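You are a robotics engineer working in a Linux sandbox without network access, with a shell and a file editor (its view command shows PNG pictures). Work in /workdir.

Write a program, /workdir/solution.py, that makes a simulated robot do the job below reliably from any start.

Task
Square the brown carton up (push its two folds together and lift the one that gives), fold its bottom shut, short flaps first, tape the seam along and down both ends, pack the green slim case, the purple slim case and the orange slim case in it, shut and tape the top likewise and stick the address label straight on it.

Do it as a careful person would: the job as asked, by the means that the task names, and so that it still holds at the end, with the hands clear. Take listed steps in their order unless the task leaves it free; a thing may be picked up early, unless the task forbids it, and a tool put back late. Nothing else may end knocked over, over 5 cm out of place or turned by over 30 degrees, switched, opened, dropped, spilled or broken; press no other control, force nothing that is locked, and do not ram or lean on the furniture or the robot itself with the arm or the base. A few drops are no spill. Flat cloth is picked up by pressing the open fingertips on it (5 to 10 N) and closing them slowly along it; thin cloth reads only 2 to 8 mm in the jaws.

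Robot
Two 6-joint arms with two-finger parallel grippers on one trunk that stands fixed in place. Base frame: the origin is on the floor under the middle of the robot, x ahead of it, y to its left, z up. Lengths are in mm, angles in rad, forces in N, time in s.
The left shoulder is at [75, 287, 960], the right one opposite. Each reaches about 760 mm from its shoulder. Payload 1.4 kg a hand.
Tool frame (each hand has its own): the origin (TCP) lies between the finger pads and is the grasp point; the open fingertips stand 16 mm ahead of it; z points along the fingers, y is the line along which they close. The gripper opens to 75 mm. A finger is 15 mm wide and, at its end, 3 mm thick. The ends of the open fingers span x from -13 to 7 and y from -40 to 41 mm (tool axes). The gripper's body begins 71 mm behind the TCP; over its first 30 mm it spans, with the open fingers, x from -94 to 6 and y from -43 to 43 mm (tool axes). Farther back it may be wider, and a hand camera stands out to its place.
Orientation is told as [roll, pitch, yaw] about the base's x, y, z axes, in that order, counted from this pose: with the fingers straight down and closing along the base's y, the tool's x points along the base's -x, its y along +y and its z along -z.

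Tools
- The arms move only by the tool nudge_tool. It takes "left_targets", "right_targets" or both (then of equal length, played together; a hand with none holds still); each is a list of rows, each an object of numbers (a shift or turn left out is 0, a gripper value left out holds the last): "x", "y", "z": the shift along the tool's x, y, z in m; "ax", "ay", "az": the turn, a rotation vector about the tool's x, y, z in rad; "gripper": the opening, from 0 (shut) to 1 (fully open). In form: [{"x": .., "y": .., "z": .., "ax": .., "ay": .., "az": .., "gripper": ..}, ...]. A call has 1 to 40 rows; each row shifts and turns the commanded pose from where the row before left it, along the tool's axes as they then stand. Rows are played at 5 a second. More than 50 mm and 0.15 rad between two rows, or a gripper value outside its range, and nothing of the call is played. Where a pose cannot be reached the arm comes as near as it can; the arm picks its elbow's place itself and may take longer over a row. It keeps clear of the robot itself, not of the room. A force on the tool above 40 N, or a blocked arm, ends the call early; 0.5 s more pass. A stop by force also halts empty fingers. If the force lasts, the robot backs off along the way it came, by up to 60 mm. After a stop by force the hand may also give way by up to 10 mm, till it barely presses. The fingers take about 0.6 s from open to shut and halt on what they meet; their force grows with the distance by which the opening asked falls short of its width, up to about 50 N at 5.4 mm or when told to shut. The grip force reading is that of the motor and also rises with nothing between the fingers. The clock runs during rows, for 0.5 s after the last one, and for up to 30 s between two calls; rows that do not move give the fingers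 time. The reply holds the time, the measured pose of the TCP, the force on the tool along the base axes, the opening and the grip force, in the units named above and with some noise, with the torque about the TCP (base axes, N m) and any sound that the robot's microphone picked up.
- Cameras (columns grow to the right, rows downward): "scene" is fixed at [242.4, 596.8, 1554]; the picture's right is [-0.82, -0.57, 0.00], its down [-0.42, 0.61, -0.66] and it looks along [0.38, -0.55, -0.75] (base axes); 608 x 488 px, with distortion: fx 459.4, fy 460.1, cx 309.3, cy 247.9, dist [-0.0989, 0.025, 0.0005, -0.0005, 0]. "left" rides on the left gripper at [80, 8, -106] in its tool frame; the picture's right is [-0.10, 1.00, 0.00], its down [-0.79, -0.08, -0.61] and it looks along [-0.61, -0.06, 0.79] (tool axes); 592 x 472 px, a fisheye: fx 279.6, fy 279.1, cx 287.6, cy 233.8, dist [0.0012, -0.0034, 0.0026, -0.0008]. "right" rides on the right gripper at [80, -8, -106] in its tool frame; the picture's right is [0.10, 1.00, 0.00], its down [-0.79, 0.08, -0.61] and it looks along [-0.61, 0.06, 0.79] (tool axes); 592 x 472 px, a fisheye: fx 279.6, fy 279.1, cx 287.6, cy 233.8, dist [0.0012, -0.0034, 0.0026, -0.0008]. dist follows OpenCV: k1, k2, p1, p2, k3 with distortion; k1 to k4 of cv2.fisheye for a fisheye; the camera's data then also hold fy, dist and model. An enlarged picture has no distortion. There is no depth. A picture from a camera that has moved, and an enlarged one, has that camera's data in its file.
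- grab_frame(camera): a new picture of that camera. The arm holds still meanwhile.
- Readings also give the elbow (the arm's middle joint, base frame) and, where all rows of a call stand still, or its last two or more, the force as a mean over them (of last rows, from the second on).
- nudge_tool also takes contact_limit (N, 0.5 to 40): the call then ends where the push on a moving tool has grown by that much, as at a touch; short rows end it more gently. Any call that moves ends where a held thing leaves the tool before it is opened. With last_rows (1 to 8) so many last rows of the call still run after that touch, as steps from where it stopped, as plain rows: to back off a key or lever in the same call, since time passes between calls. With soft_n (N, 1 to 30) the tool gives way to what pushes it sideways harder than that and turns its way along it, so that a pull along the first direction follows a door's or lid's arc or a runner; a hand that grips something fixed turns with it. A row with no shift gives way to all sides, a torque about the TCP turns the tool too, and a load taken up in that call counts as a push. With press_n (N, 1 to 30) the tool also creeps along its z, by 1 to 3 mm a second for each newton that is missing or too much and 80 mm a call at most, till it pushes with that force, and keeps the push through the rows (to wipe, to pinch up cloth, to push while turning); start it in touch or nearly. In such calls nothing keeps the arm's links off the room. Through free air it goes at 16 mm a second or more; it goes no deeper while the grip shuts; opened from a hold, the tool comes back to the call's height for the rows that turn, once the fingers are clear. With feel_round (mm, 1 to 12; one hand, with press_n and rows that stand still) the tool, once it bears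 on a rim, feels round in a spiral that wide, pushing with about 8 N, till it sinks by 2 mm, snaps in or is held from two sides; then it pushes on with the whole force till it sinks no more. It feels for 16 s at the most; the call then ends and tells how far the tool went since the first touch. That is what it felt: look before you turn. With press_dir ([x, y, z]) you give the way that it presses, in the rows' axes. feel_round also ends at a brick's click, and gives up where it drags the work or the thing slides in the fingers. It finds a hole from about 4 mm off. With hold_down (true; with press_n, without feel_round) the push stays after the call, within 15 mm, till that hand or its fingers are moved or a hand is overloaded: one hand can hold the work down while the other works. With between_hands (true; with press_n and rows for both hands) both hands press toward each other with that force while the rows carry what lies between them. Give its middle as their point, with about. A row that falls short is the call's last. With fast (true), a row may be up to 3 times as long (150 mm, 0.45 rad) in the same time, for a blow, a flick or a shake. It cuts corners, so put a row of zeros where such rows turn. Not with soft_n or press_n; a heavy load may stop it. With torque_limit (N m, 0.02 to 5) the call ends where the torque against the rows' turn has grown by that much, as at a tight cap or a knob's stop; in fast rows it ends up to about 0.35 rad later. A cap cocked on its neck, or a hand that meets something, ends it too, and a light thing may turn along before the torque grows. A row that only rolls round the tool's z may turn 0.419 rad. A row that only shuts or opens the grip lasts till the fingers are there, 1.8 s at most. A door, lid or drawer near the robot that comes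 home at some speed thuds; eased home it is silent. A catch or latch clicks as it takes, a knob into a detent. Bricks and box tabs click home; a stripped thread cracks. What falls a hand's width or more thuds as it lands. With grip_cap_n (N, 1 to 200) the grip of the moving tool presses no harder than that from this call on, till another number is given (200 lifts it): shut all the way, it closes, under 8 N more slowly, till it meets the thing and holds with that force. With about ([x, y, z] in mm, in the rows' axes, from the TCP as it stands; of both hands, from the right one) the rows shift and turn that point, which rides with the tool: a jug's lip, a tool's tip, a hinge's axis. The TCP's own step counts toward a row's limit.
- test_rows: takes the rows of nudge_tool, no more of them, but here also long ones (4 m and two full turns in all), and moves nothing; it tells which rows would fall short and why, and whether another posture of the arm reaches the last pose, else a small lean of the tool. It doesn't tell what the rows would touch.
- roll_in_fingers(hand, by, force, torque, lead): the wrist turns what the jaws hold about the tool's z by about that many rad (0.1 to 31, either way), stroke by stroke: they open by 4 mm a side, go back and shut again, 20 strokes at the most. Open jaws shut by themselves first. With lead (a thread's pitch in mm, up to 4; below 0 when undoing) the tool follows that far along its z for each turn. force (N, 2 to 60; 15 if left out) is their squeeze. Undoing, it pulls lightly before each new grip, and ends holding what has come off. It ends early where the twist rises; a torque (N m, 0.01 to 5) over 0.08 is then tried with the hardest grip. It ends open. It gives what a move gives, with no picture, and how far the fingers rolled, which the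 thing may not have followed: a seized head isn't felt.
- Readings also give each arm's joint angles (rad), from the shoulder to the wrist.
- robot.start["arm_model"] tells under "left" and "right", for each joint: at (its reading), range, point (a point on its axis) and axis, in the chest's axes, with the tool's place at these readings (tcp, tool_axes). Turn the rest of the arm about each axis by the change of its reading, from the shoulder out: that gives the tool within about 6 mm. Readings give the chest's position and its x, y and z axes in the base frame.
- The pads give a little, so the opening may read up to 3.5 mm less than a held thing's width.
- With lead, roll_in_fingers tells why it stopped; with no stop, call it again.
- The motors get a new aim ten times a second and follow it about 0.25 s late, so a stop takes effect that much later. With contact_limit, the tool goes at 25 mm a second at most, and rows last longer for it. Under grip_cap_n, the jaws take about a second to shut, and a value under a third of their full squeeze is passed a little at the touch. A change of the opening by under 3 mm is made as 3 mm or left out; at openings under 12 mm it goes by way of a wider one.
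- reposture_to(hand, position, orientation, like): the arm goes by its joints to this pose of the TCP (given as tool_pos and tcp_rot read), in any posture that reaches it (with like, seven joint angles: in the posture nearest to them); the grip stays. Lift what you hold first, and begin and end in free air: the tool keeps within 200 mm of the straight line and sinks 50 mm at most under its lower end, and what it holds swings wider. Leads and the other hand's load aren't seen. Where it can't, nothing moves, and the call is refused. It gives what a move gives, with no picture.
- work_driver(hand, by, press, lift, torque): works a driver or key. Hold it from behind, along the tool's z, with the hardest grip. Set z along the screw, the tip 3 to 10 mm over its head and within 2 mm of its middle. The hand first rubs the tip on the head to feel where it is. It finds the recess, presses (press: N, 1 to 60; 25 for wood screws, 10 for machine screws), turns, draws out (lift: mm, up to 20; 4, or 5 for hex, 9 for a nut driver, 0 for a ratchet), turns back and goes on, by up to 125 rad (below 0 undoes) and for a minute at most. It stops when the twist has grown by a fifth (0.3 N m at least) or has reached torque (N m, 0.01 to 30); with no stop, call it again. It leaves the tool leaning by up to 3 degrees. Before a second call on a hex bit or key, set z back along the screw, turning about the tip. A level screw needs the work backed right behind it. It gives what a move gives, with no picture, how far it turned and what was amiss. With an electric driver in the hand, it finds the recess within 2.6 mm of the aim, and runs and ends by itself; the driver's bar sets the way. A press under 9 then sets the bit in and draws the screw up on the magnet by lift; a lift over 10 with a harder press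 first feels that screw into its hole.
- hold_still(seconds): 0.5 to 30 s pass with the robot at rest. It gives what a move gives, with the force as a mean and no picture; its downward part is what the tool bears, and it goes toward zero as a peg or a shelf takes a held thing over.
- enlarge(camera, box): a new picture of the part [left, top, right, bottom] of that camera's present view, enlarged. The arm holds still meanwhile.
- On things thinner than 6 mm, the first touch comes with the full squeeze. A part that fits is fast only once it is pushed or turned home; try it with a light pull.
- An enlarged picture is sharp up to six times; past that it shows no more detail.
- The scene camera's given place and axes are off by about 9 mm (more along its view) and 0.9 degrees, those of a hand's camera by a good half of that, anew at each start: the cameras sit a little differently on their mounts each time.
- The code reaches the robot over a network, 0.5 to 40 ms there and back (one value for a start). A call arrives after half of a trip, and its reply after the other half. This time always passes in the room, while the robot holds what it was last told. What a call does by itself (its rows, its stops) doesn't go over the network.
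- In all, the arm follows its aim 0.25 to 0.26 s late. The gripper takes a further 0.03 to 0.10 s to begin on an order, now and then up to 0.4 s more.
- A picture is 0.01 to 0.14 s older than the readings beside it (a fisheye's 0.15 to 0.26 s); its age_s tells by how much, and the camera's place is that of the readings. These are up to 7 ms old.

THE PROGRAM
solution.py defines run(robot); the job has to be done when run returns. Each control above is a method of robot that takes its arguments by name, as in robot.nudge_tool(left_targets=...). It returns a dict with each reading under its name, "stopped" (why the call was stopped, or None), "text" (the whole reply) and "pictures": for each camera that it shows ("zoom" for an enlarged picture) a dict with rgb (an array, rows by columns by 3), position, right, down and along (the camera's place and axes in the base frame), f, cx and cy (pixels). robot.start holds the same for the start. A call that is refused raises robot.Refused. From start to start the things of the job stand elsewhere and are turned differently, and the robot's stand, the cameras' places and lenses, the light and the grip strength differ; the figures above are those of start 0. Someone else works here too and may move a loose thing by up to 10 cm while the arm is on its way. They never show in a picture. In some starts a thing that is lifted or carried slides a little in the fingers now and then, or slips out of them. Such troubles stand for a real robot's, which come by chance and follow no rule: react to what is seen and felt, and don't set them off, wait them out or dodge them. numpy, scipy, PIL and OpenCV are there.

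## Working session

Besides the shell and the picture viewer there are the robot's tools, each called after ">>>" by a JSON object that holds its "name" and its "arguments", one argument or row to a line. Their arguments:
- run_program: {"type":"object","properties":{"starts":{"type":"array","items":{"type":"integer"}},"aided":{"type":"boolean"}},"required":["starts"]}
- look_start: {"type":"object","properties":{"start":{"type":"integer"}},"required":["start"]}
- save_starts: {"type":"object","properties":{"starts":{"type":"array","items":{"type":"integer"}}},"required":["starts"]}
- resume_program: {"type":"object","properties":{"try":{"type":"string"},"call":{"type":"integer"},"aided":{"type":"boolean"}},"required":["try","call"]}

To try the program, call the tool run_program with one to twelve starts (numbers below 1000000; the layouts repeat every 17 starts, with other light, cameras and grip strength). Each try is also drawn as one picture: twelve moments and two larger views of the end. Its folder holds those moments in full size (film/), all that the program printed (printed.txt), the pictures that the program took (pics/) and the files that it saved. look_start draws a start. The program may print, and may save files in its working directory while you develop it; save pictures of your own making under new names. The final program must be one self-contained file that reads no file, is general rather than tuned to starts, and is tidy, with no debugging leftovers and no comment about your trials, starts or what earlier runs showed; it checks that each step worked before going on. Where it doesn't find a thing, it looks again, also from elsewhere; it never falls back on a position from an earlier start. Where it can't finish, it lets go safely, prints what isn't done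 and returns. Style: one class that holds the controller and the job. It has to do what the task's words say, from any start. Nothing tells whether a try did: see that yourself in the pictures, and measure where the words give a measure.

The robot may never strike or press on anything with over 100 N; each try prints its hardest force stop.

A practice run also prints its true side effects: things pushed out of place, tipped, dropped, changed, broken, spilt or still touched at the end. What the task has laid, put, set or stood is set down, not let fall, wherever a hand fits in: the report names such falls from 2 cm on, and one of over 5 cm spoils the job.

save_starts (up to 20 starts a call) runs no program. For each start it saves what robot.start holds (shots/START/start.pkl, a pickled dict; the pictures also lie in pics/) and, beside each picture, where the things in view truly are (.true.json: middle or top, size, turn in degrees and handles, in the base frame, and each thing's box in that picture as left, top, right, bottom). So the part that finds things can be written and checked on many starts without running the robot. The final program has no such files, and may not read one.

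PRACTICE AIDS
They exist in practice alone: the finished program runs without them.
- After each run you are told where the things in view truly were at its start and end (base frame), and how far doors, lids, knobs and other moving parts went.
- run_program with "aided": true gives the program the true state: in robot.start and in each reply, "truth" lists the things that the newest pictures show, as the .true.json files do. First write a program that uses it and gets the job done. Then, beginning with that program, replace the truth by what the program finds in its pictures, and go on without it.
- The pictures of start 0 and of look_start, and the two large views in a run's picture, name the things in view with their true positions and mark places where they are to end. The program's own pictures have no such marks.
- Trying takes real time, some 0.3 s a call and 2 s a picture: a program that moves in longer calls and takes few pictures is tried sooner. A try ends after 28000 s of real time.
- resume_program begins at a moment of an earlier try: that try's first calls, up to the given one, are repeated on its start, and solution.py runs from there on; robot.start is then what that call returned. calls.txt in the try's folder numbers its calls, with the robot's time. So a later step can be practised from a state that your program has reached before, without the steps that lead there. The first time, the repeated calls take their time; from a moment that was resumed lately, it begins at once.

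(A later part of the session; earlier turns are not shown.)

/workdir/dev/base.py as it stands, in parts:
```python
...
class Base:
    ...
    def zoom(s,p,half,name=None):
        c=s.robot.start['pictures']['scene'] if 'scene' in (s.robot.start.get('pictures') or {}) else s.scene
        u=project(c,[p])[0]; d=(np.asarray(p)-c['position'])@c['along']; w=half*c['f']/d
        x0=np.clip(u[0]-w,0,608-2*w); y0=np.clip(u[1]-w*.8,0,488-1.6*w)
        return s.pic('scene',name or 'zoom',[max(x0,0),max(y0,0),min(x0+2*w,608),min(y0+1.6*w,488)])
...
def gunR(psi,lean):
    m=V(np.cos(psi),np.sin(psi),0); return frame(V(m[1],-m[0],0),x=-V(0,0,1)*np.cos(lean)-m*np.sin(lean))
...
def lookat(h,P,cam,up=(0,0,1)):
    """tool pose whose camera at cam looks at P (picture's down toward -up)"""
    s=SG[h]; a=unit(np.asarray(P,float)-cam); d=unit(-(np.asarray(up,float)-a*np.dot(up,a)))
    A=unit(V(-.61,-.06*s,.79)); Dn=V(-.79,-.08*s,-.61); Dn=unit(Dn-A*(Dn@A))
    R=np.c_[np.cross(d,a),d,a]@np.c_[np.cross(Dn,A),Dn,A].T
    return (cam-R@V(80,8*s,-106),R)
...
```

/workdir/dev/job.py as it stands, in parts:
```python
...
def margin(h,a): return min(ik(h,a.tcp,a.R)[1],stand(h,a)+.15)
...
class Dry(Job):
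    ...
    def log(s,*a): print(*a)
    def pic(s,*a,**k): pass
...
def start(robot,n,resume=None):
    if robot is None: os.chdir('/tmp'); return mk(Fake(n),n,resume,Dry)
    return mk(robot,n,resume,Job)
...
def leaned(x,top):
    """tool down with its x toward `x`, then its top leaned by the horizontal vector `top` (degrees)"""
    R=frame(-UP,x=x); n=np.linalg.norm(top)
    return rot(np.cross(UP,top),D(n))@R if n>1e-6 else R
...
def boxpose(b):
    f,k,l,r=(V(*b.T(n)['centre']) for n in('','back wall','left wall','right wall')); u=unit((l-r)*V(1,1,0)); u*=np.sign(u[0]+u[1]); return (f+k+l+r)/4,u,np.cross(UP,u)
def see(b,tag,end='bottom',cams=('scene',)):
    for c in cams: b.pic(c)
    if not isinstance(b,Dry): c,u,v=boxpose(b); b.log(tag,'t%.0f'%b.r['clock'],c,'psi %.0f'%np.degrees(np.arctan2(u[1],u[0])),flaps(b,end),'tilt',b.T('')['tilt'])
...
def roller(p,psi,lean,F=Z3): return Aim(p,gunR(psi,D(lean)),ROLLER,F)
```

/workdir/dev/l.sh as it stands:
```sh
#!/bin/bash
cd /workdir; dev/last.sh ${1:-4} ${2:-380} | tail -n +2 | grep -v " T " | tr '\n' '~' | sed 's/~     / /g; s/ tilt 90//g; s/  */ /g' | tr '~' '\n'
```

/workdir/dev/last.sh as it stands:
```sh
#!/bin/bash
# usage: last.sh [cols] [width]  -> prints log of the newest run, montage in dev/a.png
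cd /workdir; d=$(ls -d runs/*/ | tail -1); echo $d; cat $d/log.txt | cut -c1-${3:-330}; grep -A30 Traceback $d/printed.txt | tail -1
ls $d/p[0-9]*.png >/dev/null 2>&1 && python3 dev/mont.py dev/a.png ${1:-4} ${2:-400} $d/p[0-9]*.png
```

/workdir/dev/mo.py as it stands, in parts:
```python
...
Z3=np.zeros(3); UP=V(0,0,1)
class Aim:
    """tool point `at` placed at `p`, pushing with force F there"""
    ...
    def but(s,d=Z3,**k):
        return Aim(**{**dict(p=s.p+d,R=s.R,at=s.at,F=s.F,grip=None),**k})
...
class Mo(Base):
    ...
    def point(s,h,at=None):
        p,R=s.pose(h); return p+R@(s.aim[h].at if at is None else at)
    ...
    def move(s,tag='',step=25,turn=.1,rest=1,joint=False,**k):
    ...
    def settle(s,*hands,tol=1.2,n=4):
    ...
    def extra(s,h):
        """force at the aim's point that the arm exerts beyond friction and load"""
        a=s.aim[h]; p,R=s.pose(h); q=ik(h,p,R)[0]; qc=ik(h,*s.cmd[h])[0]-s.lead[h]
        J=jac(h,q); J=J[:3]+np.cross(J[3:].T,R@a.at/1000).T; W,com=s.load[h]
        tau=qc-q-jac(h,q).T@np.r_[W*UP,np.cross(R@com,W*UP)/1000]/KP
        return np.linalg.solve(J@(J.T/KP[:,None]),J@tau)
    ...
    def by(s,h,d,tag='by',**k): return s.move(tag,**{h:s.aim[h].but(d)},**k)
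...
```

View /workdir/dev/a.png

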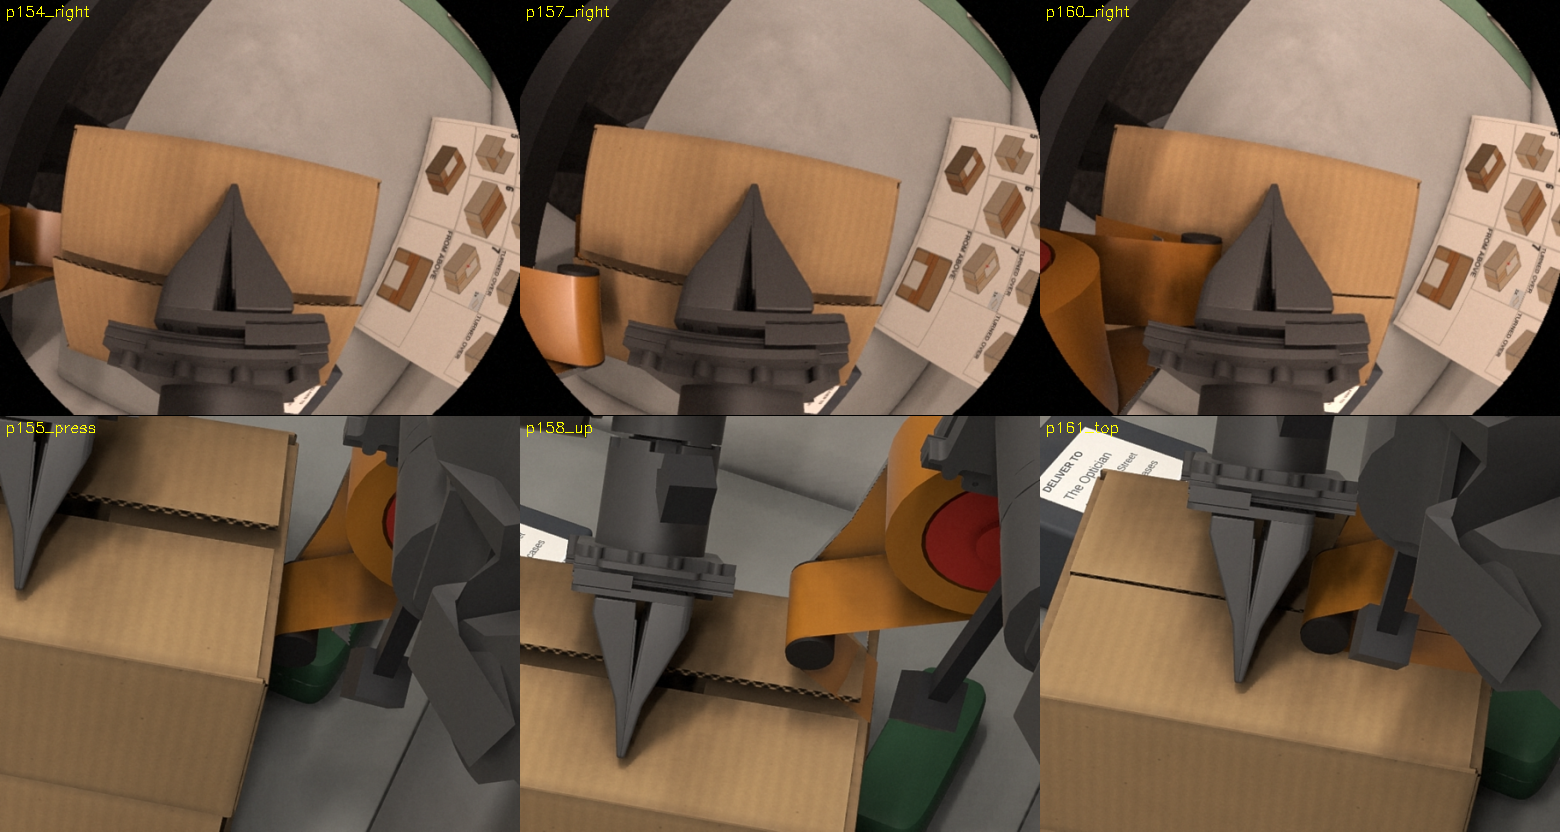

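```bash
cd /workdir
cat >> dev/job.py <<'E'
def glide(b,h,a,n,N,tag='glide',keep=.9,**k):
    """go to a along a surface with outward normal n, pressing with N"""
    F=b.extra(h); F=keep*(F-n*(F@n)); F*=min(1,4/max(np.linalg.norm(F),1e-6))
    p=a.p+n*((b.point(h,a.at)-a.p)@n); b.aim[h]=b.aim[h].but(n*((b.point(h)-b.aim[h].p)@n))
    return b.move(tag,**{h:a.but(p=p,F=F-n*N)},**k)
def heard(r): return [l[7:] for l in r['text'].split('\n') if l.startswith('heard')]
E
cat > solution.py <<'E'
import sys; sys.path.insert(0,'/workdir/dev')
from job import *
def run(robot):
    b=start(robot,4,('061_start4',144)); b.quiet=True; h='left'
    assert 15<b.r['left_grip_width']<26
    c,u,v=boxpose(b); a=b.aim['right']; b.move('drag',right=a.but(-u*75+v*10,F=a.F-3*u),step=8); b.move('drag',right=Aim(b.point('right'),a.R,a.at,-15*UP)); see(b,'drag')
    if not robot: c=c-u*75
    else: c,u,v=boxpose(b)
    B=np.c_[u,v,UP]; psi=np.arctan2(u[1],u[0]); top=c+UP*52.5
    def say(tag,pic=False):
        b.log(b.n,tag,(b.point(h)-top)@B,'F',b.extra(h)@B,heard(b.last))
        if pic: b.pic('right',tag)
    def at(x,z,l,F=Z3): return roller(top+u*x+UP*z,psi,l,F)
    def gl(tag,x,z,l,n,N,pic=False): glide(b,h,at(x,z,l),n,N,step=8,turn=.06); say(tag,pic)
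    b.move('bring',left=roller(top-u*160+v*130+UP*30,psi,0),joint=True); b.move('bring',left=[at(-160,20,0),at(-140,-50,0)]); b.settle(h,n=2,tol=3); say('near')
    b.move('touch',left=at(-120,-50,0,2*u),step=6); say('touch')
    for z,N in((-50,4),(-50,4),(-35,4),(-20,4),(-10,2.5)): gl('wall',-122,z,0,-u,N)
    p=(b.point(h)-top)@B; b.move('corner',left=[at(p[0]+2,6,0,u*1.),at(p[0]+12,12,0,-UP*2),at(p[0]+16,12,0,-UP*6)],step=4); say('corner',True)
    for x in(-90,-65,-40): gl('top',x,12,0,UP,8)
    b.zoom(b.point(h)-u*15,100,'top'); see(b,'top',cams=())
    a=b.aim['right']; RR=leaned(-u,-v*40-u*15)
    b.move('off',right=[Aim(b.point('right'),a.R,a.at,-3*UP),a.but(UP*40-v*30,F=Z3),Aim(top+u*10-v*66+UP*30,RR,TIP),Aim(top+u*10-v*66,RR,TIP,-UP*10)],step=12); say('side',True); see(b,'side')
    if robot: c,u,v=boxpose(b); B=np.c_[u,v,UP]; psi=np.arctan2(u[1],u[0]); top=c+UP*52.5
    for x,l in((-20,0),(5,0),(30,0),(50,10),(65,25),(80,40),(95,55)): gl('top',x,12,l,UP,8,x in(30,95))
    gl('top',104,12,57,UP,3)
    b.move('edge',left=at(126,8,57),step=5); say('edge'); b.move('edge',left=at(132,-8,57),step=5); say('edge',True)
    b.move('touch',left=at(122,-12,57,-2*u),step=5); say('touch')
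    for z in(-15,-30,-50): gl('far',122,z,57,u,4,z==-50)
    for l in(48,40,30): gl('lean',122,-50,l,u,4)
    b.move('away',left=at(160,-55,30)); say('away',True); b.move('away',left=at(175,30,5)); say('away')
    b.move('away',left=[roller(top+UP*60,psi,0),roller(top-u*100+v*200+UP*50,psi,0)]); b.zoom(top,170,'all'); see(b,'all',cams=())
if __name__=='__main__': run(None)
E
python3 solution.py | grep -E "!!|Error"
```

```text
/workdir/dev/mo.py:64: UserWarning: Gimbal lock detected. Setting third angle to zero since it is not possible to uniquely determine all angles.
  r=s.play(tag,**{h:v+[v[-1]]*rest for h,v in rows.items()},**k)
```

>>> {"name": "resume_program", "arguments": {
  "try": "061_start4",
  "call": 144,
  "aided": true
}}

```text
start 4: the program crashed; ended at 273 s after 29 calls; force stops 2, the hardest at 40 N; side effects: parcel gun is still touched; parcel is still touched; picture: runs/062_start4/film.png
truly, at the start (base frame, mm): brown carton middle [435.0, 235.0, 742.0], turned -90.0 degrees; green slim case middle [317.0, -175.0, 759.0], turned -90.0 degrees; brown carton inside top [390.0, 235.0, 828.0], turned -90.0 degrees; purple slim case middle [401.0, -175.0, 759.0], turned -90.0 degrees; orange slim case middle [485.0, -175.0, 759.0], turned -90.0 degrees; address label middle [605.0, -180.0, 815.0], turned -90.0 degrees; brown carton right bottom flap middle [345.0, 40.0, 745.0], turned to -0.0 degrees (shut 90.0, open 0.0); brown carton back bottom flap middle [341.0, 65.0, 752.0], turned to 0.0 degrees (shut 90.0, open 0.0); brown carton back wall middle [435.0, 65.0, 752.0], turned to 178.0 degrees (shut 90.0, open 0.0); brown carton front bottom flap middle [341.0, 235.0, 742.0], turned to 0.0 degrees (shut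 90.0, open 0.0); brown carton left bottom flap middle [345.0, 260.0, 749.0], turned to 0.0 degrees (shut 90.0, open 0.0); brown carton back top flap middle [529.0, 65.0, 752.0], turned to 0.0 degrees (shut 90.0, open 0.0); brown carton left wall middle [435.0, 260.0, 749.0], turned to 2.0 degrees (shut 90.0, open 0.0); label feeder middle [631.0, -180.0, 777.0], turned -90.0 degrees; brown carton front top flap middle [529.0, 235.0, 742.0], turned to 0.0 degrees (shut 90.0, open 0.0); brown carton left top flap middle [525.0, 260.0, 749.0], turned to 0.0 degrees (shut 90.0, open 0.0)
truly, at the end (base frame, mm): brown carton middle [622.0, 15.0, 966.0], turned -142.0 degrees; green slim case middle [297.0, -203.0, 759.0], turned -72.0 degrees; brown carton inside top [677.0, -61.0, 940.0], turned -142.0 degrees; purple slim case middle [457.0, -258.0, 759.0], turned -135.0 degrees; address label middle [612.0, -173.0, 841.0], turned -89.0 degrees; red tape gun middle [488.0, -92.0, 998.0], turned -170.0 degrees; brown carton right wall middle [565.0, -111.0, 927.0], turned to 87.7 degrees (shut 90.0, open 0.0); brown carton right bottom flap middle [623.0, -108.0, 953.0], turned to 89.2 degrees (shut 90.0, open 0.0); brown carton front bottom flap middle [674.0, -42.0, 998.0], turned to 53.3 degrees (shut 90.0, open 0.0); brown carton right top flap middle [518.0, -71.0, 862.0], turned to -2.1 degrees (shut 90.0, open 0.0); brown carton back bottom flap middle [712.0, -119.0, 931.0], turned to 44.4 degrees (shut 90.0, open 0.0); brown carton front top flap middle [574.0, 59.0, 898.0], turned to -1.0 degrees (shut 90.0, open 0.0); brown carton left bottom flap middle [729.0, -22.0, 933.0], turned to 89.0 degrees (shut 90.0, open 0.0); brown carton back wall middle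 [681.0, -101.0, 851.0], turned to 92.3 degrees (shut 90.0, open 0.0); brown carton left wall middle [739.0, 25.0, 890.0], turned to 87.7 degrees (shut 90.0, open 0.0); label feeder middle [634.0, -180.0, 777.0], turned -92.0 degrees
truly, parts that move: brown carton right bottom flap turns from 90 (shut) to 0 (open) degrees: -0 at the start, -0 to 90 on the way, 89.2 at the end; brown carton back bottom flap turns from 90 (shut) to 0 (open) degrees: 0 at the start, 0 to 81.5 on the way, 44.4 at the end; brown carton back wall turns from 90 (shut) to 0 (open) degrees: 178 at the start, 89.6 to 178 on the way, 92.3 at the end; brown carton front bottom flap turns from 90 (shut) to 0 (open) degrees: 0 at the start, 0 to 90.3 on the way, 53.3 at the end; brown carton left bottom flap turns from 90 (shut) to 0 (open) degrees: 0 at the start, 0 to 90 on the way, 89 at the end; brown carton back top flap turns from 90 (shut) to 0 (open) degrees: 0 at the start, 0 to 0 on the way, 0 at the end; brown carton left wall turns from 90 (shut) to 0 (open) degrees: 2 at the start, 2 to 90.4 on the way, 87.7 at the end; brown carton front top flap turns from 90 (shut) to 0 (open) degrees: 0 at the start, -5.1 to 0 on the way, -1 at the end
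Traceback (most recent call last):
  File "solution.py", line 24, in run
    for x,l in((-20,0),(5,0),(30,0),(50,10),(65,25),(80,40),(95,55)): gl('top',x,12,l,UP,8,x in(30,95))
                                                                      ~~^^^^^^^^^^^^^^^^^^^^^^^^^^^^^^^
  File "solution.py", line 14, in gl
    def gl(tag,x,z,l,n,N,pic=False): glide(b,h,at(x,z,l),n,N,step=8,turn=.06); say(tag,pic)
                                     ~~~~~^^^^^^^^^^^^^^^^^^^^^^^^^^^^^^^^^^^
  File "/workdir/dev/job.py", line 139, in glide
    return b.move(tag,**{h:a.but(p=p,F=F-n*N)},**k)
           ~~~~~~^^^^^^^^^^^^^^^^^^^^^^^^^^^^^^^^^^
  File "/workdir/dev/mo.py", line 63, in move
    if worst<-0.03: raise RuntimeError('margin '+tag)
                    ^^^^^^^^^^^^^^^^^^^^^^^^^^^^^^^^^
RuntimeError: margin glide
```

```bash
cd /workdir && dev/l.sh 4 390
```

```text
drag t226 [383.5 -21.5 876. ] psi 15 l 90 r 90 f 90 b 81 sq 90
151 near [-137.1 -4. -45. ] F [-0.3 0.9 0.2] []
152 touch [-117.2 -3. -45.7] F [ 1.7 0.4 -0.1] []
153 wall [-115.8 -2.8 -45.7] F [ 4. 0.1 -0.6] []
154 wall [-115.6 -2.6 -46. ] F [ 4.1 -0.3 -1.2] []
155 wall [-115.5 -0.2 -34.1] F [ 4.1 -0.7 -1.5] []
156 wall [-115.4 -0.1 -21.8] F [ 3.8 0.7 -0.2] []
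157 wall [-115.9 -0.9 -7.8] F [ 2.7 0. -0.8] []
158 corner [-117.7 15.2 -16.6] F [ 0.7 2.6 -1.6] []
160 top [-119.7 54.3 -79.2] F [ 1.2 -0.4 -3.8] []
161 top [-119.8 61.2 -145.3] F [ 3. -2.6 -3.7] []
162 top [-105.4 17. -172.7] F [ 7.3 3.1 -2.9] []
top t250 [394.5 -24.5 876. ] psi 16 l 90 r 90 f 90 b 81 sq 90
164 side [ -45.5 20.6 -171.6] F [ 1. 0.9 -1.7] []
side t256 [474.2 -73.5 881.8] psi 20 l 90 r 90 f 90 b 70 sq 88 tilt 97
#167 t=260.3 glide l p[ 384.3 -100.5 755.7] e[-71.1 -20.3 -1.2] r[ -0.9 3.3 -13.2] F[ 2 -2 0] g21.8 >> stopped in row 17 (left hand): the force on the tool passed its limit at 40 N (the readings are from after the stop); the commanded pose is now the measured one
167 top [ -93.8 4.7 -178.6] F [ 0.4 -0.7 -5.2] []
168 top [ -97.7 3. -180.7] F [ 9.1 -3. -14.9] []
#169 t=265.1 glide l p[ 379.6 -106.7 755.3] e[-122.9 -43.2 1.8] r[ -0.2 4.4 -22. ] F[0 1 0] g21.8 >> stopped in row 5 (left hand): the force on the tool passed its limit at 40 N (the readings are from after the stop); the commanded pose is now the measured one
169 top [-100.3 0.4 -178.9] F [ 0.3 -0.7 -5.1] []
171 top [ -38.4 -10.7 -149.6] F [ 9. -1.2 -17.2] []
172 top [ 7.2 -20.4 -113.6] F [ 11.9 3.1 -14.3] []
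173 top [ -2.2 -0.4 -89.7] F [ 12.9 3.1 -11.9] []
 !! margin glide left -0.12 [0.21, 1.49, 0.24, -0.15, 0.55, 0.96]
RuntimeError: margin glide
```

View /workdir/dev/a.png

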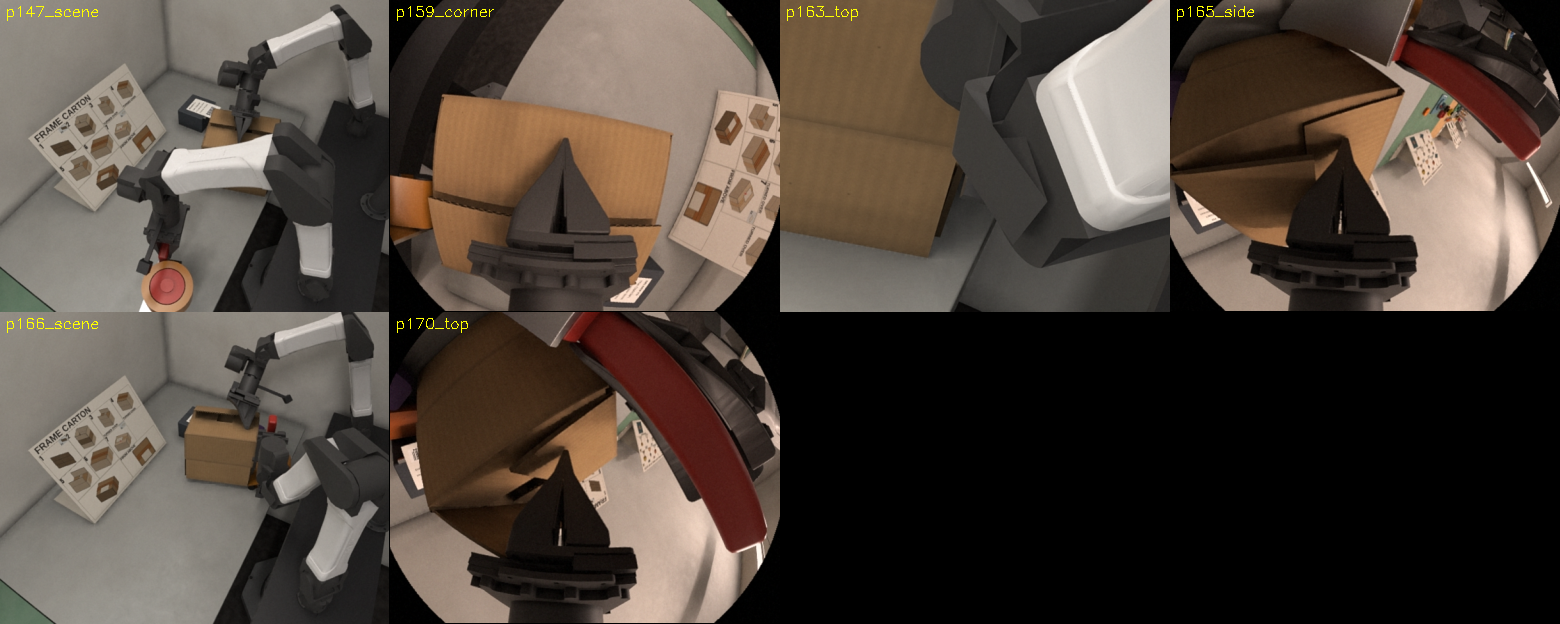

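```bash
cd /workdir
python3 - <<'E'
s=open('/workdir/dev/job.py').read()
s=s.replace("    p=a.p+n*((b.point(h,a.at)-a.p)@n);","    assert abs((b.point(h,a.at)-a.p)@n)<22,'lost surface'\n    p=a.p+n*((b.point(h,a.at)-a.p)@n);")
open('/workdir/dev/job.py','w').write(s)
E
cat > solution.py <<'E'
import sys; sys.path.insert(0,'/workdir/dev')
from job import *
def run(robot):
    b=start(robot,4,('062_start4',151)); b.quiet=True; h='left'
    assert 15<b.r['left_grip_width']<26
    c,u,v=boxpose(b); B=np.c_[u,v,UP]; psi=np.arctan2(u[1],u[0]); top=c+UP*52.5
    def say(tag,pic=False):
        b.log(b.n,tag,(b.point(h)-top)@B,'F',b.extra(h)@B,heard(b.last))
        if pic: b.pic('right',tag)
    def at(x,z,l,F=Z3): return roller(top+u*x+UP*z,psi,l,F)
    def brace(f): return b.aim['right'].but(F=b.aim['right'].F*UP+u*f)
    def gl(tag,x,z,l,n,N,pic=False): glide(b,h,at(x,z,l),n,N,step=8,turn=.06,right=brace(N*(n@u)*.6)); say(tag,pic)
    b.move('touch',left=at(-120,-50,0,2*u),step=6); say('touch')
    for z,N in((-50,4),(-50,5),(-50,6),(-50,7),(-35,7),(-16,7),(-14,1)): gl('wall',-122,z,0,-u,N)
    b.move('corner',left=[at(-120,38,0),at(-92,38,0)],right=brace(0),step=10); say('corner',True); b.zoom(b.point(h)-u*15,100,'over')
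    b.move('down',left=at(-92,12,0,-UP*4),step=6); say('down')
    for x in(-92,-65,-40): gl('top',x,12,0,UP,9)
    b.zoom(b.point(h)-u*15,100,'top'); see(b,'top',cams=())
    a=b.aim['right']; RR=leaned(-u,-v*40-u*15)
    b.move('off',right=[Aim(b.point('right'),a.R,a.at,-3*UP),a.but(UP*40-v*30,F=Z3),Aim(top+u*10-v*66+UP*30,RR,TIP),Aim(top+u*10-v*66,RR,TIP,-UP*12)],step=12); say('side',True); see(b,'side')
    if robot: c,u,v=boxpose(b); B=np.c_[u,v,UP]; psi=np.arctan2(u[1],u[0]); top=c+UP*52.5
    for x,l in((-20,0),(5,0),(30,0),(50,10),(65,25),(80,40),(95,52)): gl('top',x,12,l,UP,9,x in(30,95))
    gl('top',102,12,52,UP,3)
    b.move('edge',left=at(138,14,52),step=5); say('edge'); b.move('edge',left=at(138,-14,52),step=5); say('edge',True)
    b.move('touch',left=at(122,-14,52,-2*u),step=5); say('touch')
    for z in(-15,-30,-50): gl('far',122,z,52,u,7,z==-50)
    for l in(45,38,30): gl('lean',122,-50,l,u,5)
    b.move('away',left=at(160,-55,30),right=brace(0)); say('away',True); b.move('away',left=at(175,30,5)); say('away')
    b.move('away',left=[roller(top+UP*60,psi,0),roller(top-u*100+v*200+UP*50,psi,0)]); b.zoom(top,170,'all'); see(b,'all',cams=())
if __name__=='__main__': run(None)
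E
python3 solution.py 2>&1| grep -E "!!|Error"
```

```text
(no output)
```

>>> {"name": "resume_program", "arguments": {
  "try": "062_start4",
  "call": 151,
  "aided": true
}}

```text
start 4: the program ran to its end; ended at 294 s after 45 calls; force stops 0; side effects: parcel back bottom is still touched; parcel gun is still touched; picture: runs/063_start4/film.png
truly, at the start (base frame, mm): brown carton middle [435.0, 235.0, 742.0], turned -90.0 degrees; green slim case middle [317.0, -175.0, 759.0], turned -90.0 degrees; brown carton inside top [390.0, 235.0, 828.0], turned -90.0 degrees; purple slim case middle [401.0, -175.0, 759.0], turned -90.0 degrees; orange slim case middle [485.0, -175.0, 759.0], turned -90.0 degrees; address label middle [605.0, -180.0, 815.0], turned -90.0 degrees; brown carton right bottom flap middle [345.0, 40.0, 745.0], turned to -0.0 degrees (shut 90.0, open 0.0); brown carton back bottom flap middle [341.0, 65.0, 752.0], turned to 0.0 degrees (shut 90.0, open 0.0); brown carton back wall middle [435.0, 65.0, 752.0], turned to 178.0 degrees (shut 90.0, open 0.0); brown carton front bottom flap middle [341.0, 235.0, 742.0], turned to 0.0 degrees (shut 90.0, open 0.0); brown carton left bottom flap middle [345.0, 260.0, 749.0], turned to 0.0 degrees (shut 90.0, open 0.0); brown carton back top flap middle [529.0, 65.0, 752.0], turned to 0.0 degrees (shut 90.0, open 0.0); brown carton left wall middle [435.0, 260.0, 749.0], turned to 2.0 degrees (shut 90.0, open 0.0); label feeder middle [631.0, -180.0, 777.0], turned -90.0 degrees; brown carton front top flap middle [529.0, 235.0, 742.0], turned to 0.0 degrees (shut 90.0, open 0.0); brown carton left top flap middle [525.0, 260.0, 749.0], turned to 0.0 degrees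 (shut 90.0, open 0.0)
truly, at the end (base frame, mm): brown carton middle [360.0, 60.0, 876.0], turned -165.0 degrees; green slim case middle [296.0, -204.0, 759.0], turned -70.0 degrees; brown carton inside top [383.0, -23.0, 921.0], turned -165.0 degrees; purple slim case middle [404.0, -189.0, 759.0], turned -90.0 degrees; orange slim case middle [485.0, -175.0, 759.0], turned -90.0 degrees; address label middle [605.0, -180.0, 815.0], turned -90.0 degrees; brown carton back bottom flap middle [396.0, -65.0, 927.0], turned to 90.0 degrees (shut 90.0, open 0.0); brown carton back wall middle [408.0, -107.0, 876.0], turned to 89.5 degrees (shut 90.0, open 0.0); red tape gun middle [181.0, 129.0, 1124.0], turned -36.0 degrees; brown carton right bottom flap middle [318.0, -41.0, 923.0], turned to 89.9 degrees (shut 90.0, open 0.0); brown carton left bottom flap middle [450.0, -5.0, 923.0], turned to 89.9 degrees (shut 90.0, open 0.0); brown carton front bottom flap middle [372.0, 19.0, 927.0], turned to 90.2 degrees (shut 90.0, open 0.0); brown carton right wall middle [276.0, -53.0, 876.0], turned to 90.5 degrees (shut 90.0, open 0.0); brown carton left wall middle [492.0, 6.0, 876.0], turned to 90.5 degrees (shut 90.0, open 0.0); brown carton back top flap middle [406.0, -102.0, 783.0], turned to 6.0 degrees (shut 90.0, open 0.0); brown carton right top flap middle [277.0, -52.0, 786.0], turned to 1.2 degrees (shut 90.0, open 0.0)
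truly, parts that move: brown carton right bottom flap turns from 90 (shut) to 0 (open) degrees: -0 at the start, -0 to 90 on the way, 89.9 at the end; brown carton back bottom flap turns from 90 (shut) to 0 (open) degrees: 0 at the start, 0 to 90 on the way, 90 at the end; brown carton back wall turns from 90 (shut) to 0 (open) degrees: 178 at the start, 89.5 to 178 on the way, 89.5 at the end; brown carton front bottom flap turns from 90 (shut) to 0 (open) degrees: 0 at the start, 0 to 90.3 on the way, 90.2 at the end; brown carton left bottom flap turns from 90 (shut) to 0 (open) degrees: 0 at the start, 0 to 90 on the way, 89.9 at the end; brown carton back top flap turns from 90 (shut) to 0 (open) degrees: 0 at the start, 0 to 6.4 on the way, 6 at the end; brown carton left wall turns from 90 (shut) to 0 (open) degrees: 2 at the start, 2 to 90.5 on the way, 90.5 at the end; brown carton front top flap turns from 90 (shut) to 0 (open) degrees: 0 at the start, -5.1 to 2.7 on the way, 2.7 at the end
```

```bash
cd /workdir && dev/l.sh 4 390
```

```text
152 touch [-117.8 -2.4 -45.9] F [ 1.9 -0.4 -0.6] []
153 wall [-115.7 -2.4 -46.1] F [ 3.9 -0.6 -1. ] ['rip']
154 wall [-114.7 -2.5 -46. ] F [ 5.1 -0.9 -1.5] []
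155 wall [-113.5 -2.4 -46.5] F [ 6. -0.9 -1.8] []
156 wall [-112.5 -2.7 -47.3] F [ 6.8 0.2 -1.1] []
157 wall [-112. 1.6 -37.5] F [ 6.8 0.5 -0.5] []
158 wall [-112. 2.5 -18.6] F [ 7. -0.2 -0.6] ['rip']
159 wall [-115.3 -0.8 -13.4] F [ 1.4 -0.2 -0.7] []
160 corner [-88.1 -6.3 44.4] F [-0.5 2. 0.6] []
163 down [-89.7 -5.2 19.9] F [ 0. 0.3 -4.5] ['rip']
164 top [-90.2 -4.3 17.9] F [-0.7 4.6 -6. ] []
165 top [-77.1 1.4 16.5] F [ 0.7 2.8 -10.1] ['rip']
166 top [-46.3 0.2 16.9] F [ 1.3 1.8 -9.9] ['rip']
top t254 [383.8 -22.5 876. ] psi 15 l 90 r 90 f 90 b 90 sq 90
168 side [-36.8 -3.2 16.8] F [-0. 4.9 -7.4] ['rip, rip']
side t260 [384. -23.5 876. ] psi 15 l 90 r 90 f 90 b 90 sq 90
171 top [-23.1 0.9 16. ] F [ 0.3 3.5 -9.4] ['rip']
172 top [ 3.2 1.9 16.1] F [ 0.6 1.8 -9.9] ['rip']
173 top [29.1 0.2 16.2] F [ 0.6 1.5 -9.2] ['rip']
175 top [49.9 1.6 15. ] F [ 0.5 0.8 -9.1] ['rip']
176 top [57.8 2.2 12.8] F [ 0.8 0.6 -8.8] []
177 top [75.7 2. 9.5] F [ 1. 0.5 -8.4] ['rip']
178 top [93.6 2.8 6.9] F [ 1. -0. -8.6] ['rip']
180 top [103.7 0.4 9.3] F [ 0.6 -0.3 -3.5] []
181 edge [134.4 -2.5 25.4] F [ 0. 0.5 -1.8] []
182 edge [134.1 -2.3 -0.1] F [-0. 0.4 -2.2] []
184 touch [129.9 -8. -20.5] F [-2.3 1.8 1.1] []
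185 far [126.9 -5.8 -8.3] F [-6.7 3. -0. ] []
186 far [125.9 -2.3 -22.1] F [-7.2 3.1 -1.4] []
187 far [125.4 -2. -40.7] F [-7.3 3. -2.9] []
189 lean [126.6 7.5 -69. ] F [-5. 1.2 0.9] []
190 lean [127.9 6.8 -57.1] F [-5.3 -0.8 1.9] ['snap']
191 lean [131.2 -0.1 -48.6] F [-5.3 -0.9 1.4] []
192 away [159.3 -1. -45.7] F [ 0.1 -0.3 -1.7] []
194 away [181.8 -4. 35.1] F [-0.5 1.1 -0. ] []
all t294 [384. -23.5 876. ] psi 15 l 90 r 90 f 90 b 90 sq 90
```

View /workdir/dev/a.png

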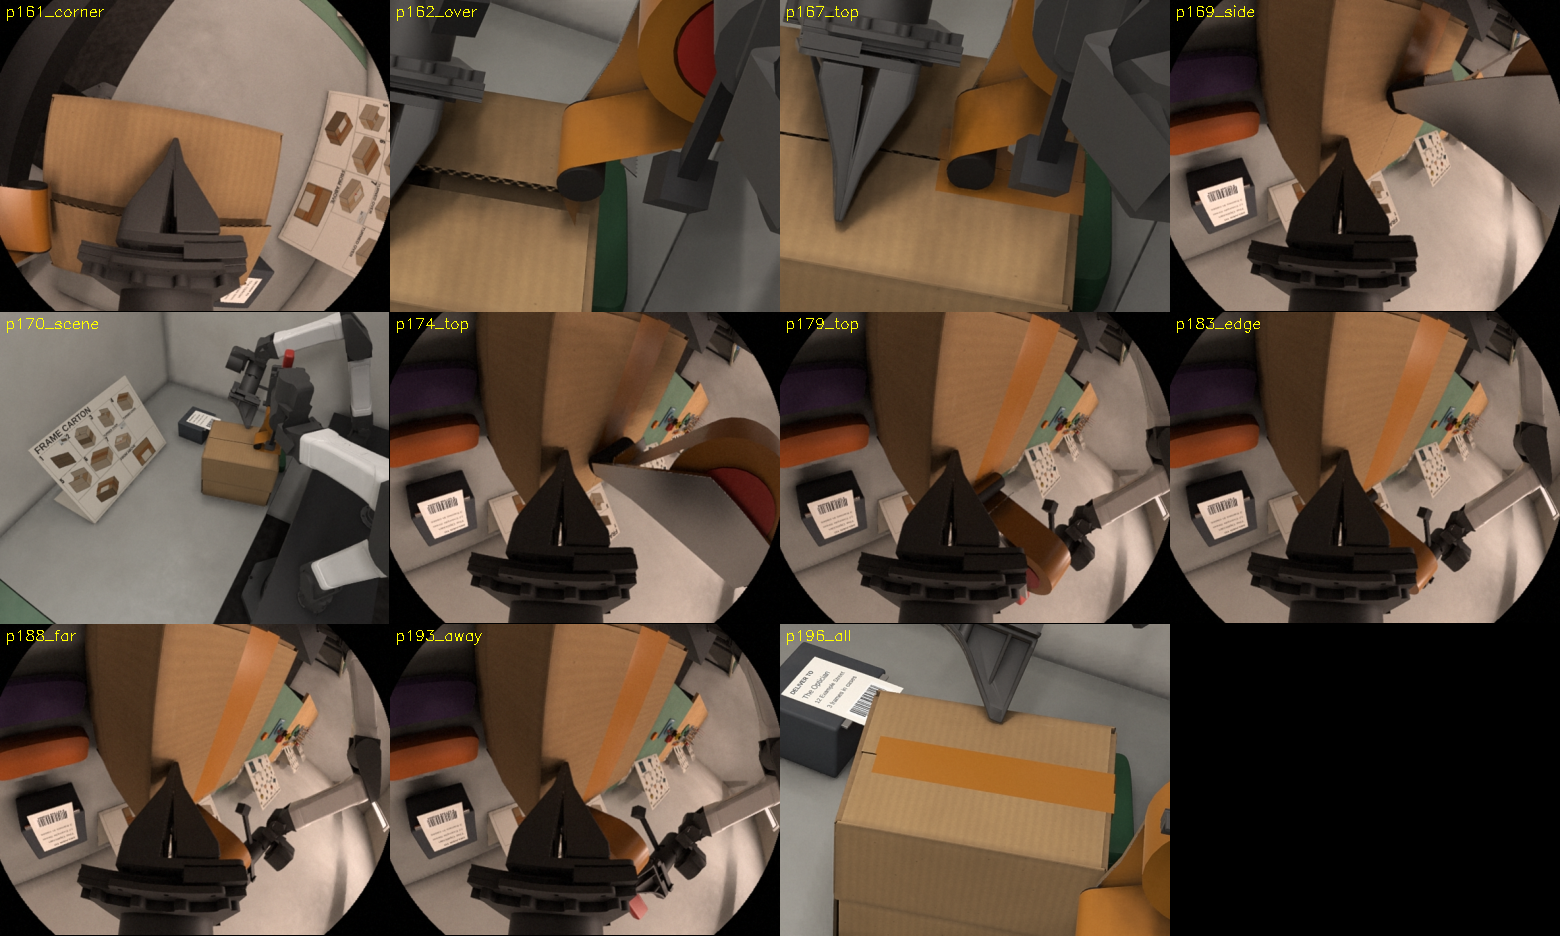

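```bash
cd /workdir
cat > solution.py <<'E'
import sys; sys.path.insert(0,'/workdir/dev')
from job import *
def run(robot):
    b=start(robot,4,('063_start4',178)); b.quiet=True; h='left'
    assert 15<b.r['left_grip_width']<26
    c,u,v=boxpose(b); B=np.c_[u,v,UP]; psi=np.arctan2(u[1],u[0]); top=c+UP*52.5
    RO=ROLLER+V(11,-5*np.sign(gunR(psi,0)[:,1]@u),0); b.aim[h]=b.aim[h].but(b.aim[h].R@(RO-ROLLER),at=RO)
    def say(tag,pic=False):
        b.log(b.n,tag,(b.point(h)-top)@B,'F',b.extra(h)@B,heard(b.last))
        if pic: b.pic('right',tag)
    def at(x,z,l,F=Z3): return roller(top+u*x+UP*z,psi,l,F).but(at=RO)
    def brace(f): return b.aim['right'].but(F=b.aim['right'].F*UP+u*f)
    def gl(tag,x,z,l,n,N,pic=False): glide(b,h,at(x,z,l),n,N,step=8,turn=.06,right=brace(N*(n@u)*.6)); say(tag,pic); return heard(b.last)
    b.zoom(top,170,'before')
    for x in(88,94,100,105):
        if gl('top',x,12,52,UP,9) and x>90: break
    p=(b.point(h)-top)@B; b.move('edge',left=[at(p[0],14,52),at(135,14,52),at(135,-14,52)],step=6); say('edge'); b.settle(h,n=1,tol=3); say('edge')
    b.move('touch',left=at(120,-12,52,-2*u),step=5); say('touch')
    for z in(-12,-12,-22,-32,-42,-52,-62,-72): gl('far',122,z,52,u,7)
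    for l in(45,38,30):
        if gl('lean',122,-65,l,u,5): break
    b.move('away',left=at(160,-55,40),right=brace(0)); say('away'); b.move('away',left=at(175,30,5)); say('away')
    b.move('away',left=[at(0,60,0),roller(top-u*100+v*200+UP*50,psi,0)]); b.zoom(top,170,'all'); see(b,'all',cams=())
    b.move('again',left=[at(-20,60,0),at(-20,20,0)]); b.move('down',left=at(-20,12,0,-UP*4),step=6); say('down')
    for x in(-20,10,40): gl('again',x,12,0,UP,9)
    for z in(40,70,100,130,160): b.move('up',left=at(40,z,0)); say('up')
    b.move('away',left=roller(top-u*100+v*200+UP*120,psi,0)); say('away'); b.zoom(top,170,'all')
    b.move('off',right=b.aim['right'].but(UP*90-v*30,F=Z3))
    R=leaned(u,u*0); 
    for s in(1,-1):
        for d,z in((235,120),):
            cam=top+u*s*d*(1 if s>0 else .8)-v*60+UP*z
            best_=None
            for r in np.arange(-PI,PI,.15):
              for off in(0,.3,.6):
                p,R=lookat('right',top+u*s*110-UP*20,cam,rot(UP,r)@V(1,0,0)); R=R@Ry(off); p=cam-R@V(80,-8,-106); A=Aim(p,R)
                m=min(margin('right',A),.3)-.1*off+min(0,p[2]-top[2]-45)/50
                if best_ is None or m>best_[0]: best_=(m,A)
            b.move('look',right=[best_[1].but(UP*40),best_[1]],joint=True); b.pic('right'); b.by('right',UP*40)
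if __name__=='__main__': run(None)
E
python3 solution.py 2>&1| grep -E "!!|Error|look"
```

```text
   !! margin edge left 0.04 [0.14, 1.14, 0.49, -0.06, 0.41, 0.91]
   !! margin look right -0.06 [0.38, 1.05, 1.25, -0.97, 0.09, -2.12]
    b.move('look',right=[best_[1].but(UP*40),best_[1]],joint=True); b.pic('right'); b.by('right',UP*40)
    if worst<-0.03: raise RuntimeError('margin '+tag)
RuntimeError: margin look
```

```bash
cd /workdir && python3 - <<'E'
s=open('solution.py').read()
i=s.index("    R=leaned(u,u*0)"); j=s.index("if __name__")
s=s[:i]+"    b.move('look',right=Aim(top-u*135-v*50+UP*60,leaned(-u,-v*15))); b.pic('right')\n"+s[j:]
s=s.replace("say('away'); b.move('away',left=at(175,30,5)); say('away')","say('away'); b.pic('left'); b.move('away',left=at(175,30,5)); say('away'); b.pic('left')")
open('solution.py','w').write(s)
E
python3 solution.py 2>&1| grep -E "!!|Error|look"
```

```text
   !! margin edge left 0.04 [0.14, 1.14, 0.49, -0.06, 0.41, 0.91]
look r [ 266.9 -107.3  988.5] m0.28 [0.56, 0.11, 1.7, 1.26, 1.32, 0.3]
```

>>> {"name": "resume_program", "arguments": {
  "try": "063_start4",
  "call": 178,
  "aided": true
}}

```text
start 4: the program ran to its end; ended at 322 s after 39 calls; force stops 0; side effects: parcel gun is still touched; picture: runs/064_start4/film.png
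truly, at the start (base frame, mm): brown carton middle [435.0, 235.0, 742.0], turned -90.0 degrees; green slim case middle [317.0, -175.0, 759.0], turned -90.0 degrees; brown carton inside top [390.0, 235.0, 828.0], turned -90.0 degrees; purple slim case middle [401.0, -175.0, 759.0], turned -90.0 degrees; orange slim case middle [485.0, -175.0, 759.0], turned -90.0 degrees; address label middle [605.0, -180.0, 815.0], turned -90.0 degrees; brown carton right bottom flap middle [345.0, 40.0, 745.0], turned to -0.0 degrees (shut 90.0, open 0.0); brown carton back bottom flap middle [341.0, 65.0, 752.0], turned to 0.0 degrees (shut 90.0, open 0.0); brown carton back wall middle [435.0, 65.0, 752.0], turned to 178.0 degrees (shut 90.0, open 0.0); brown carton front bottom flap middle [341.0, 235.0, 742.0], turned to 0.0 degrees (shut 90.0, open 0.0); brown carton left bottom flap middle [345.0, 260.0, 749.0], turned to 0.0 degrees (shut 90.0, open 0.0); brown carton back top flap middle [529.0, 65.0, 752.0], turned to 0.0 degrees (shut 90.0, open 0.0); brown carton left wall middle [435.0, 260.0, 749.0], turned to 2.0 degrees (shut 90.0, open 0.0); label feeder middle [631.0, -180.0, 777.0], turned -90.0 degrees; brown carton front top flap middle [529.0, 235.0, 742.0], turned to 0.0 degrees (shut 90.0, open 0.0); brown carton left top flap middle [525.0, 260.0, 749.0], turned to 0.0 degrees (shut 90.0, open 0.0)
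truly, at the end (base frame, mm): brown carton middle [359.0, 64.0, 876.0], turned -165.0 degrees; green slim case middle [296.0, -204.0, 759.0], turned -71.0 degrees; brown carton inside top [382.0, -19.0, 921.0], turned -165.0 degrees; purple slim case middle [404.0, -187.0, 759.0], turned -90.0 degrees; orange slim case middle [485.0, -175.0, 759.0], turned -90.0 degrees; address label middle [605.0, -180.0, 815.0], turned -90.0 degrees; red tape gun middle [177.0, 137.0, 1197.0], turned -18.0 degrees; brown carton right bottom flap middle [316.0, -37.0, 923.0], turned to 90.0 degrees (shut 90.0, open 0.0); brown carton right wall middle [275.0, -49.0, 876.0], turned to 90.5 degrees (shut 90.0, open 0.0); brown carton back bottom flap middle [395.0, -61.0, 927.0], turned to 90.3 degrees (shut 90.0, open 0.0); brown carton front bottom flap middle [370.0, 23.0, 927.0], turned to 90.2 degrees (shut 90.0, open 0.0); brown carton back wall middle [407.0, -103.0, 876.0], turned to 89.5 degrees (shut 90.0, open 0.0); brown carton right top flap middle [276.0, -49.0, 787.0], turned to 1.2 degrees (shut 90.0, open 0.0); brown carton left bottom flap middle [449.0, -1.0, 923.0], turned to 90.0 degrees (shut 90.0, open 0.0); brown carton back top flap middle [406.0, -100.0, 783.0], turned to 4.0 degrees (shut 90.0, open 0.0); brown carton left wall middle [490.0, 11.0, 876.0], turned to 90.5 degrees (shut 90.0, open 0.0)
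truly, parts that move: brown carton right bottom flap turns from 90 (shut) to 0 (open) degrees: -0 at the start, -0 to 90.1 on the way, 90 at the end; brown carton back bottom flap turns from 90 (shut) to 0 (open) degrees: 0 at the start, 0 to 90.3 on the way, 90.3 at the end; brown carton back wall turns from 90 (shut) to 0 (open) degrees: 178 at the start, 89.5 to 178 on the way, 89.5 at the end; brown carton front bottom flap turns from 90 (shut) to 0 (open) degrees: 0 at the start, 0 to 90.3 on the way, 90.2 at the end; brown carton left bottom flap turns from 90 (shut) to 0 (open) degrees: 0 at the start, 0 to 90 on the way, 90 at the end; brown carton back top flap turns from 90 (shut) to 0 (open) degrees: 0 at the start, 0 to 4 on the way, 4 at the end; brown carton left wall turns from 90 (shut) to 0 (open) degrees: 2 at the start, 2 to 90.5 on the way, 90.5 at the end; brown carton front top flap turns from 90 (shut) to 0 (open) degrees: 0 at the start, -2.5 to 2.2 on the way, 1.1 at the end
```

```bash
cd /workdir && dev/l.sh 4 390
```

```text
180 top [89.5 -3. 1.5] F [ 0.8 0.7 -8.5] []
181 top [93.2 -1.5 1.2] F [ 1. 1. -8.9] []
182 top [101.9 -0.1 0.9] F [ 0.8 0.7 -9.1] []
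183 top [126.7 2.7 -30.8] F [-0.2 -0.2 -4.2] ['rip']
184 edge [129.4 -0.4 -2. ] F [ 0.1 0.1 -1.8] []
185 edge [133.1 -1.4 -9.3] F [ 0.1 0.3 -0.7] []
186 touch [114.9 1.3 -21. ] F [-0.9 0.2 1.9] []
187 far [110.9 0.7 -18.3] F [-6.2 0.4 3.1] ['rip']
188 far [109.4 0.4 -13. ] F [-6.8 0.4 3.1] []
189 far [108.9 -0.4 -17.9] F [-7.2 0.3 2. ] []
190 far [108.7 -1. -26.9] F [-7.3 0.4 0.9] ['rip']
191 far [108.8 -0.7 -34.9] F [-7.4 0.3 -0.5] []
192 far [108.8 -0.2 -41.6] F [-7.6 -0.1 -2.4] []
193 far [109. 0.8 -63. ] F [-7. -0.3 -2. ] ['rip']
194 far [108.8 0.6 -70.7] F [-7.1 -0.5 -2. ] []
195 lean [111. -0.6 -80.2] F [-4.6 0.3 1.2] []
196 lean [112.4 2.2 -70.1] F [-5.1 -0.2 2. ] ['snap']
197 away [156.5 -2. -45.3] F [ 0.2 0.3 -1.6] []
199 away [180. -3.7 39.2] F [-0.1 0.3 -1. ] []
all t300 [382. -17.2 876. ] psi 16 l 90 r 90 f 90 b 90 sq 90
204 down [-21.6 4.9 3.2] F [-0.3 0.3 -2.8] []
205 again [-18.9 1.3 0.6] F [-0.5 0.6 -8.5] ['rip']
206 again [ 0.8 -2.2 0.5] F [ 0.3 1.5 -8.9] ['rip']
207 again [35.9 0.5 0.3] F [ 0.6 0.9 -9.5] ['rip']
208 up [43.3 -3.8 49.6] F [ 0.2 -0.4 -1.3] []
209 up [44.5 -5. 76.9] F [-0.2 1. -0.2] []
210 up [ 45. -5.3 110.1] F [-0.1 0.5 -0.8] ['snap']
211 up [ 44.6 -4.2 141.8] F [ 0. -0.1 -1.3] []
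212 up [ 44.8 -3.9 172. ] F [ 0. -0.2 -1.3] []
213 away [-93.8 199.5 129.2] F [ 0.5 -3.4 -3.2] []
```

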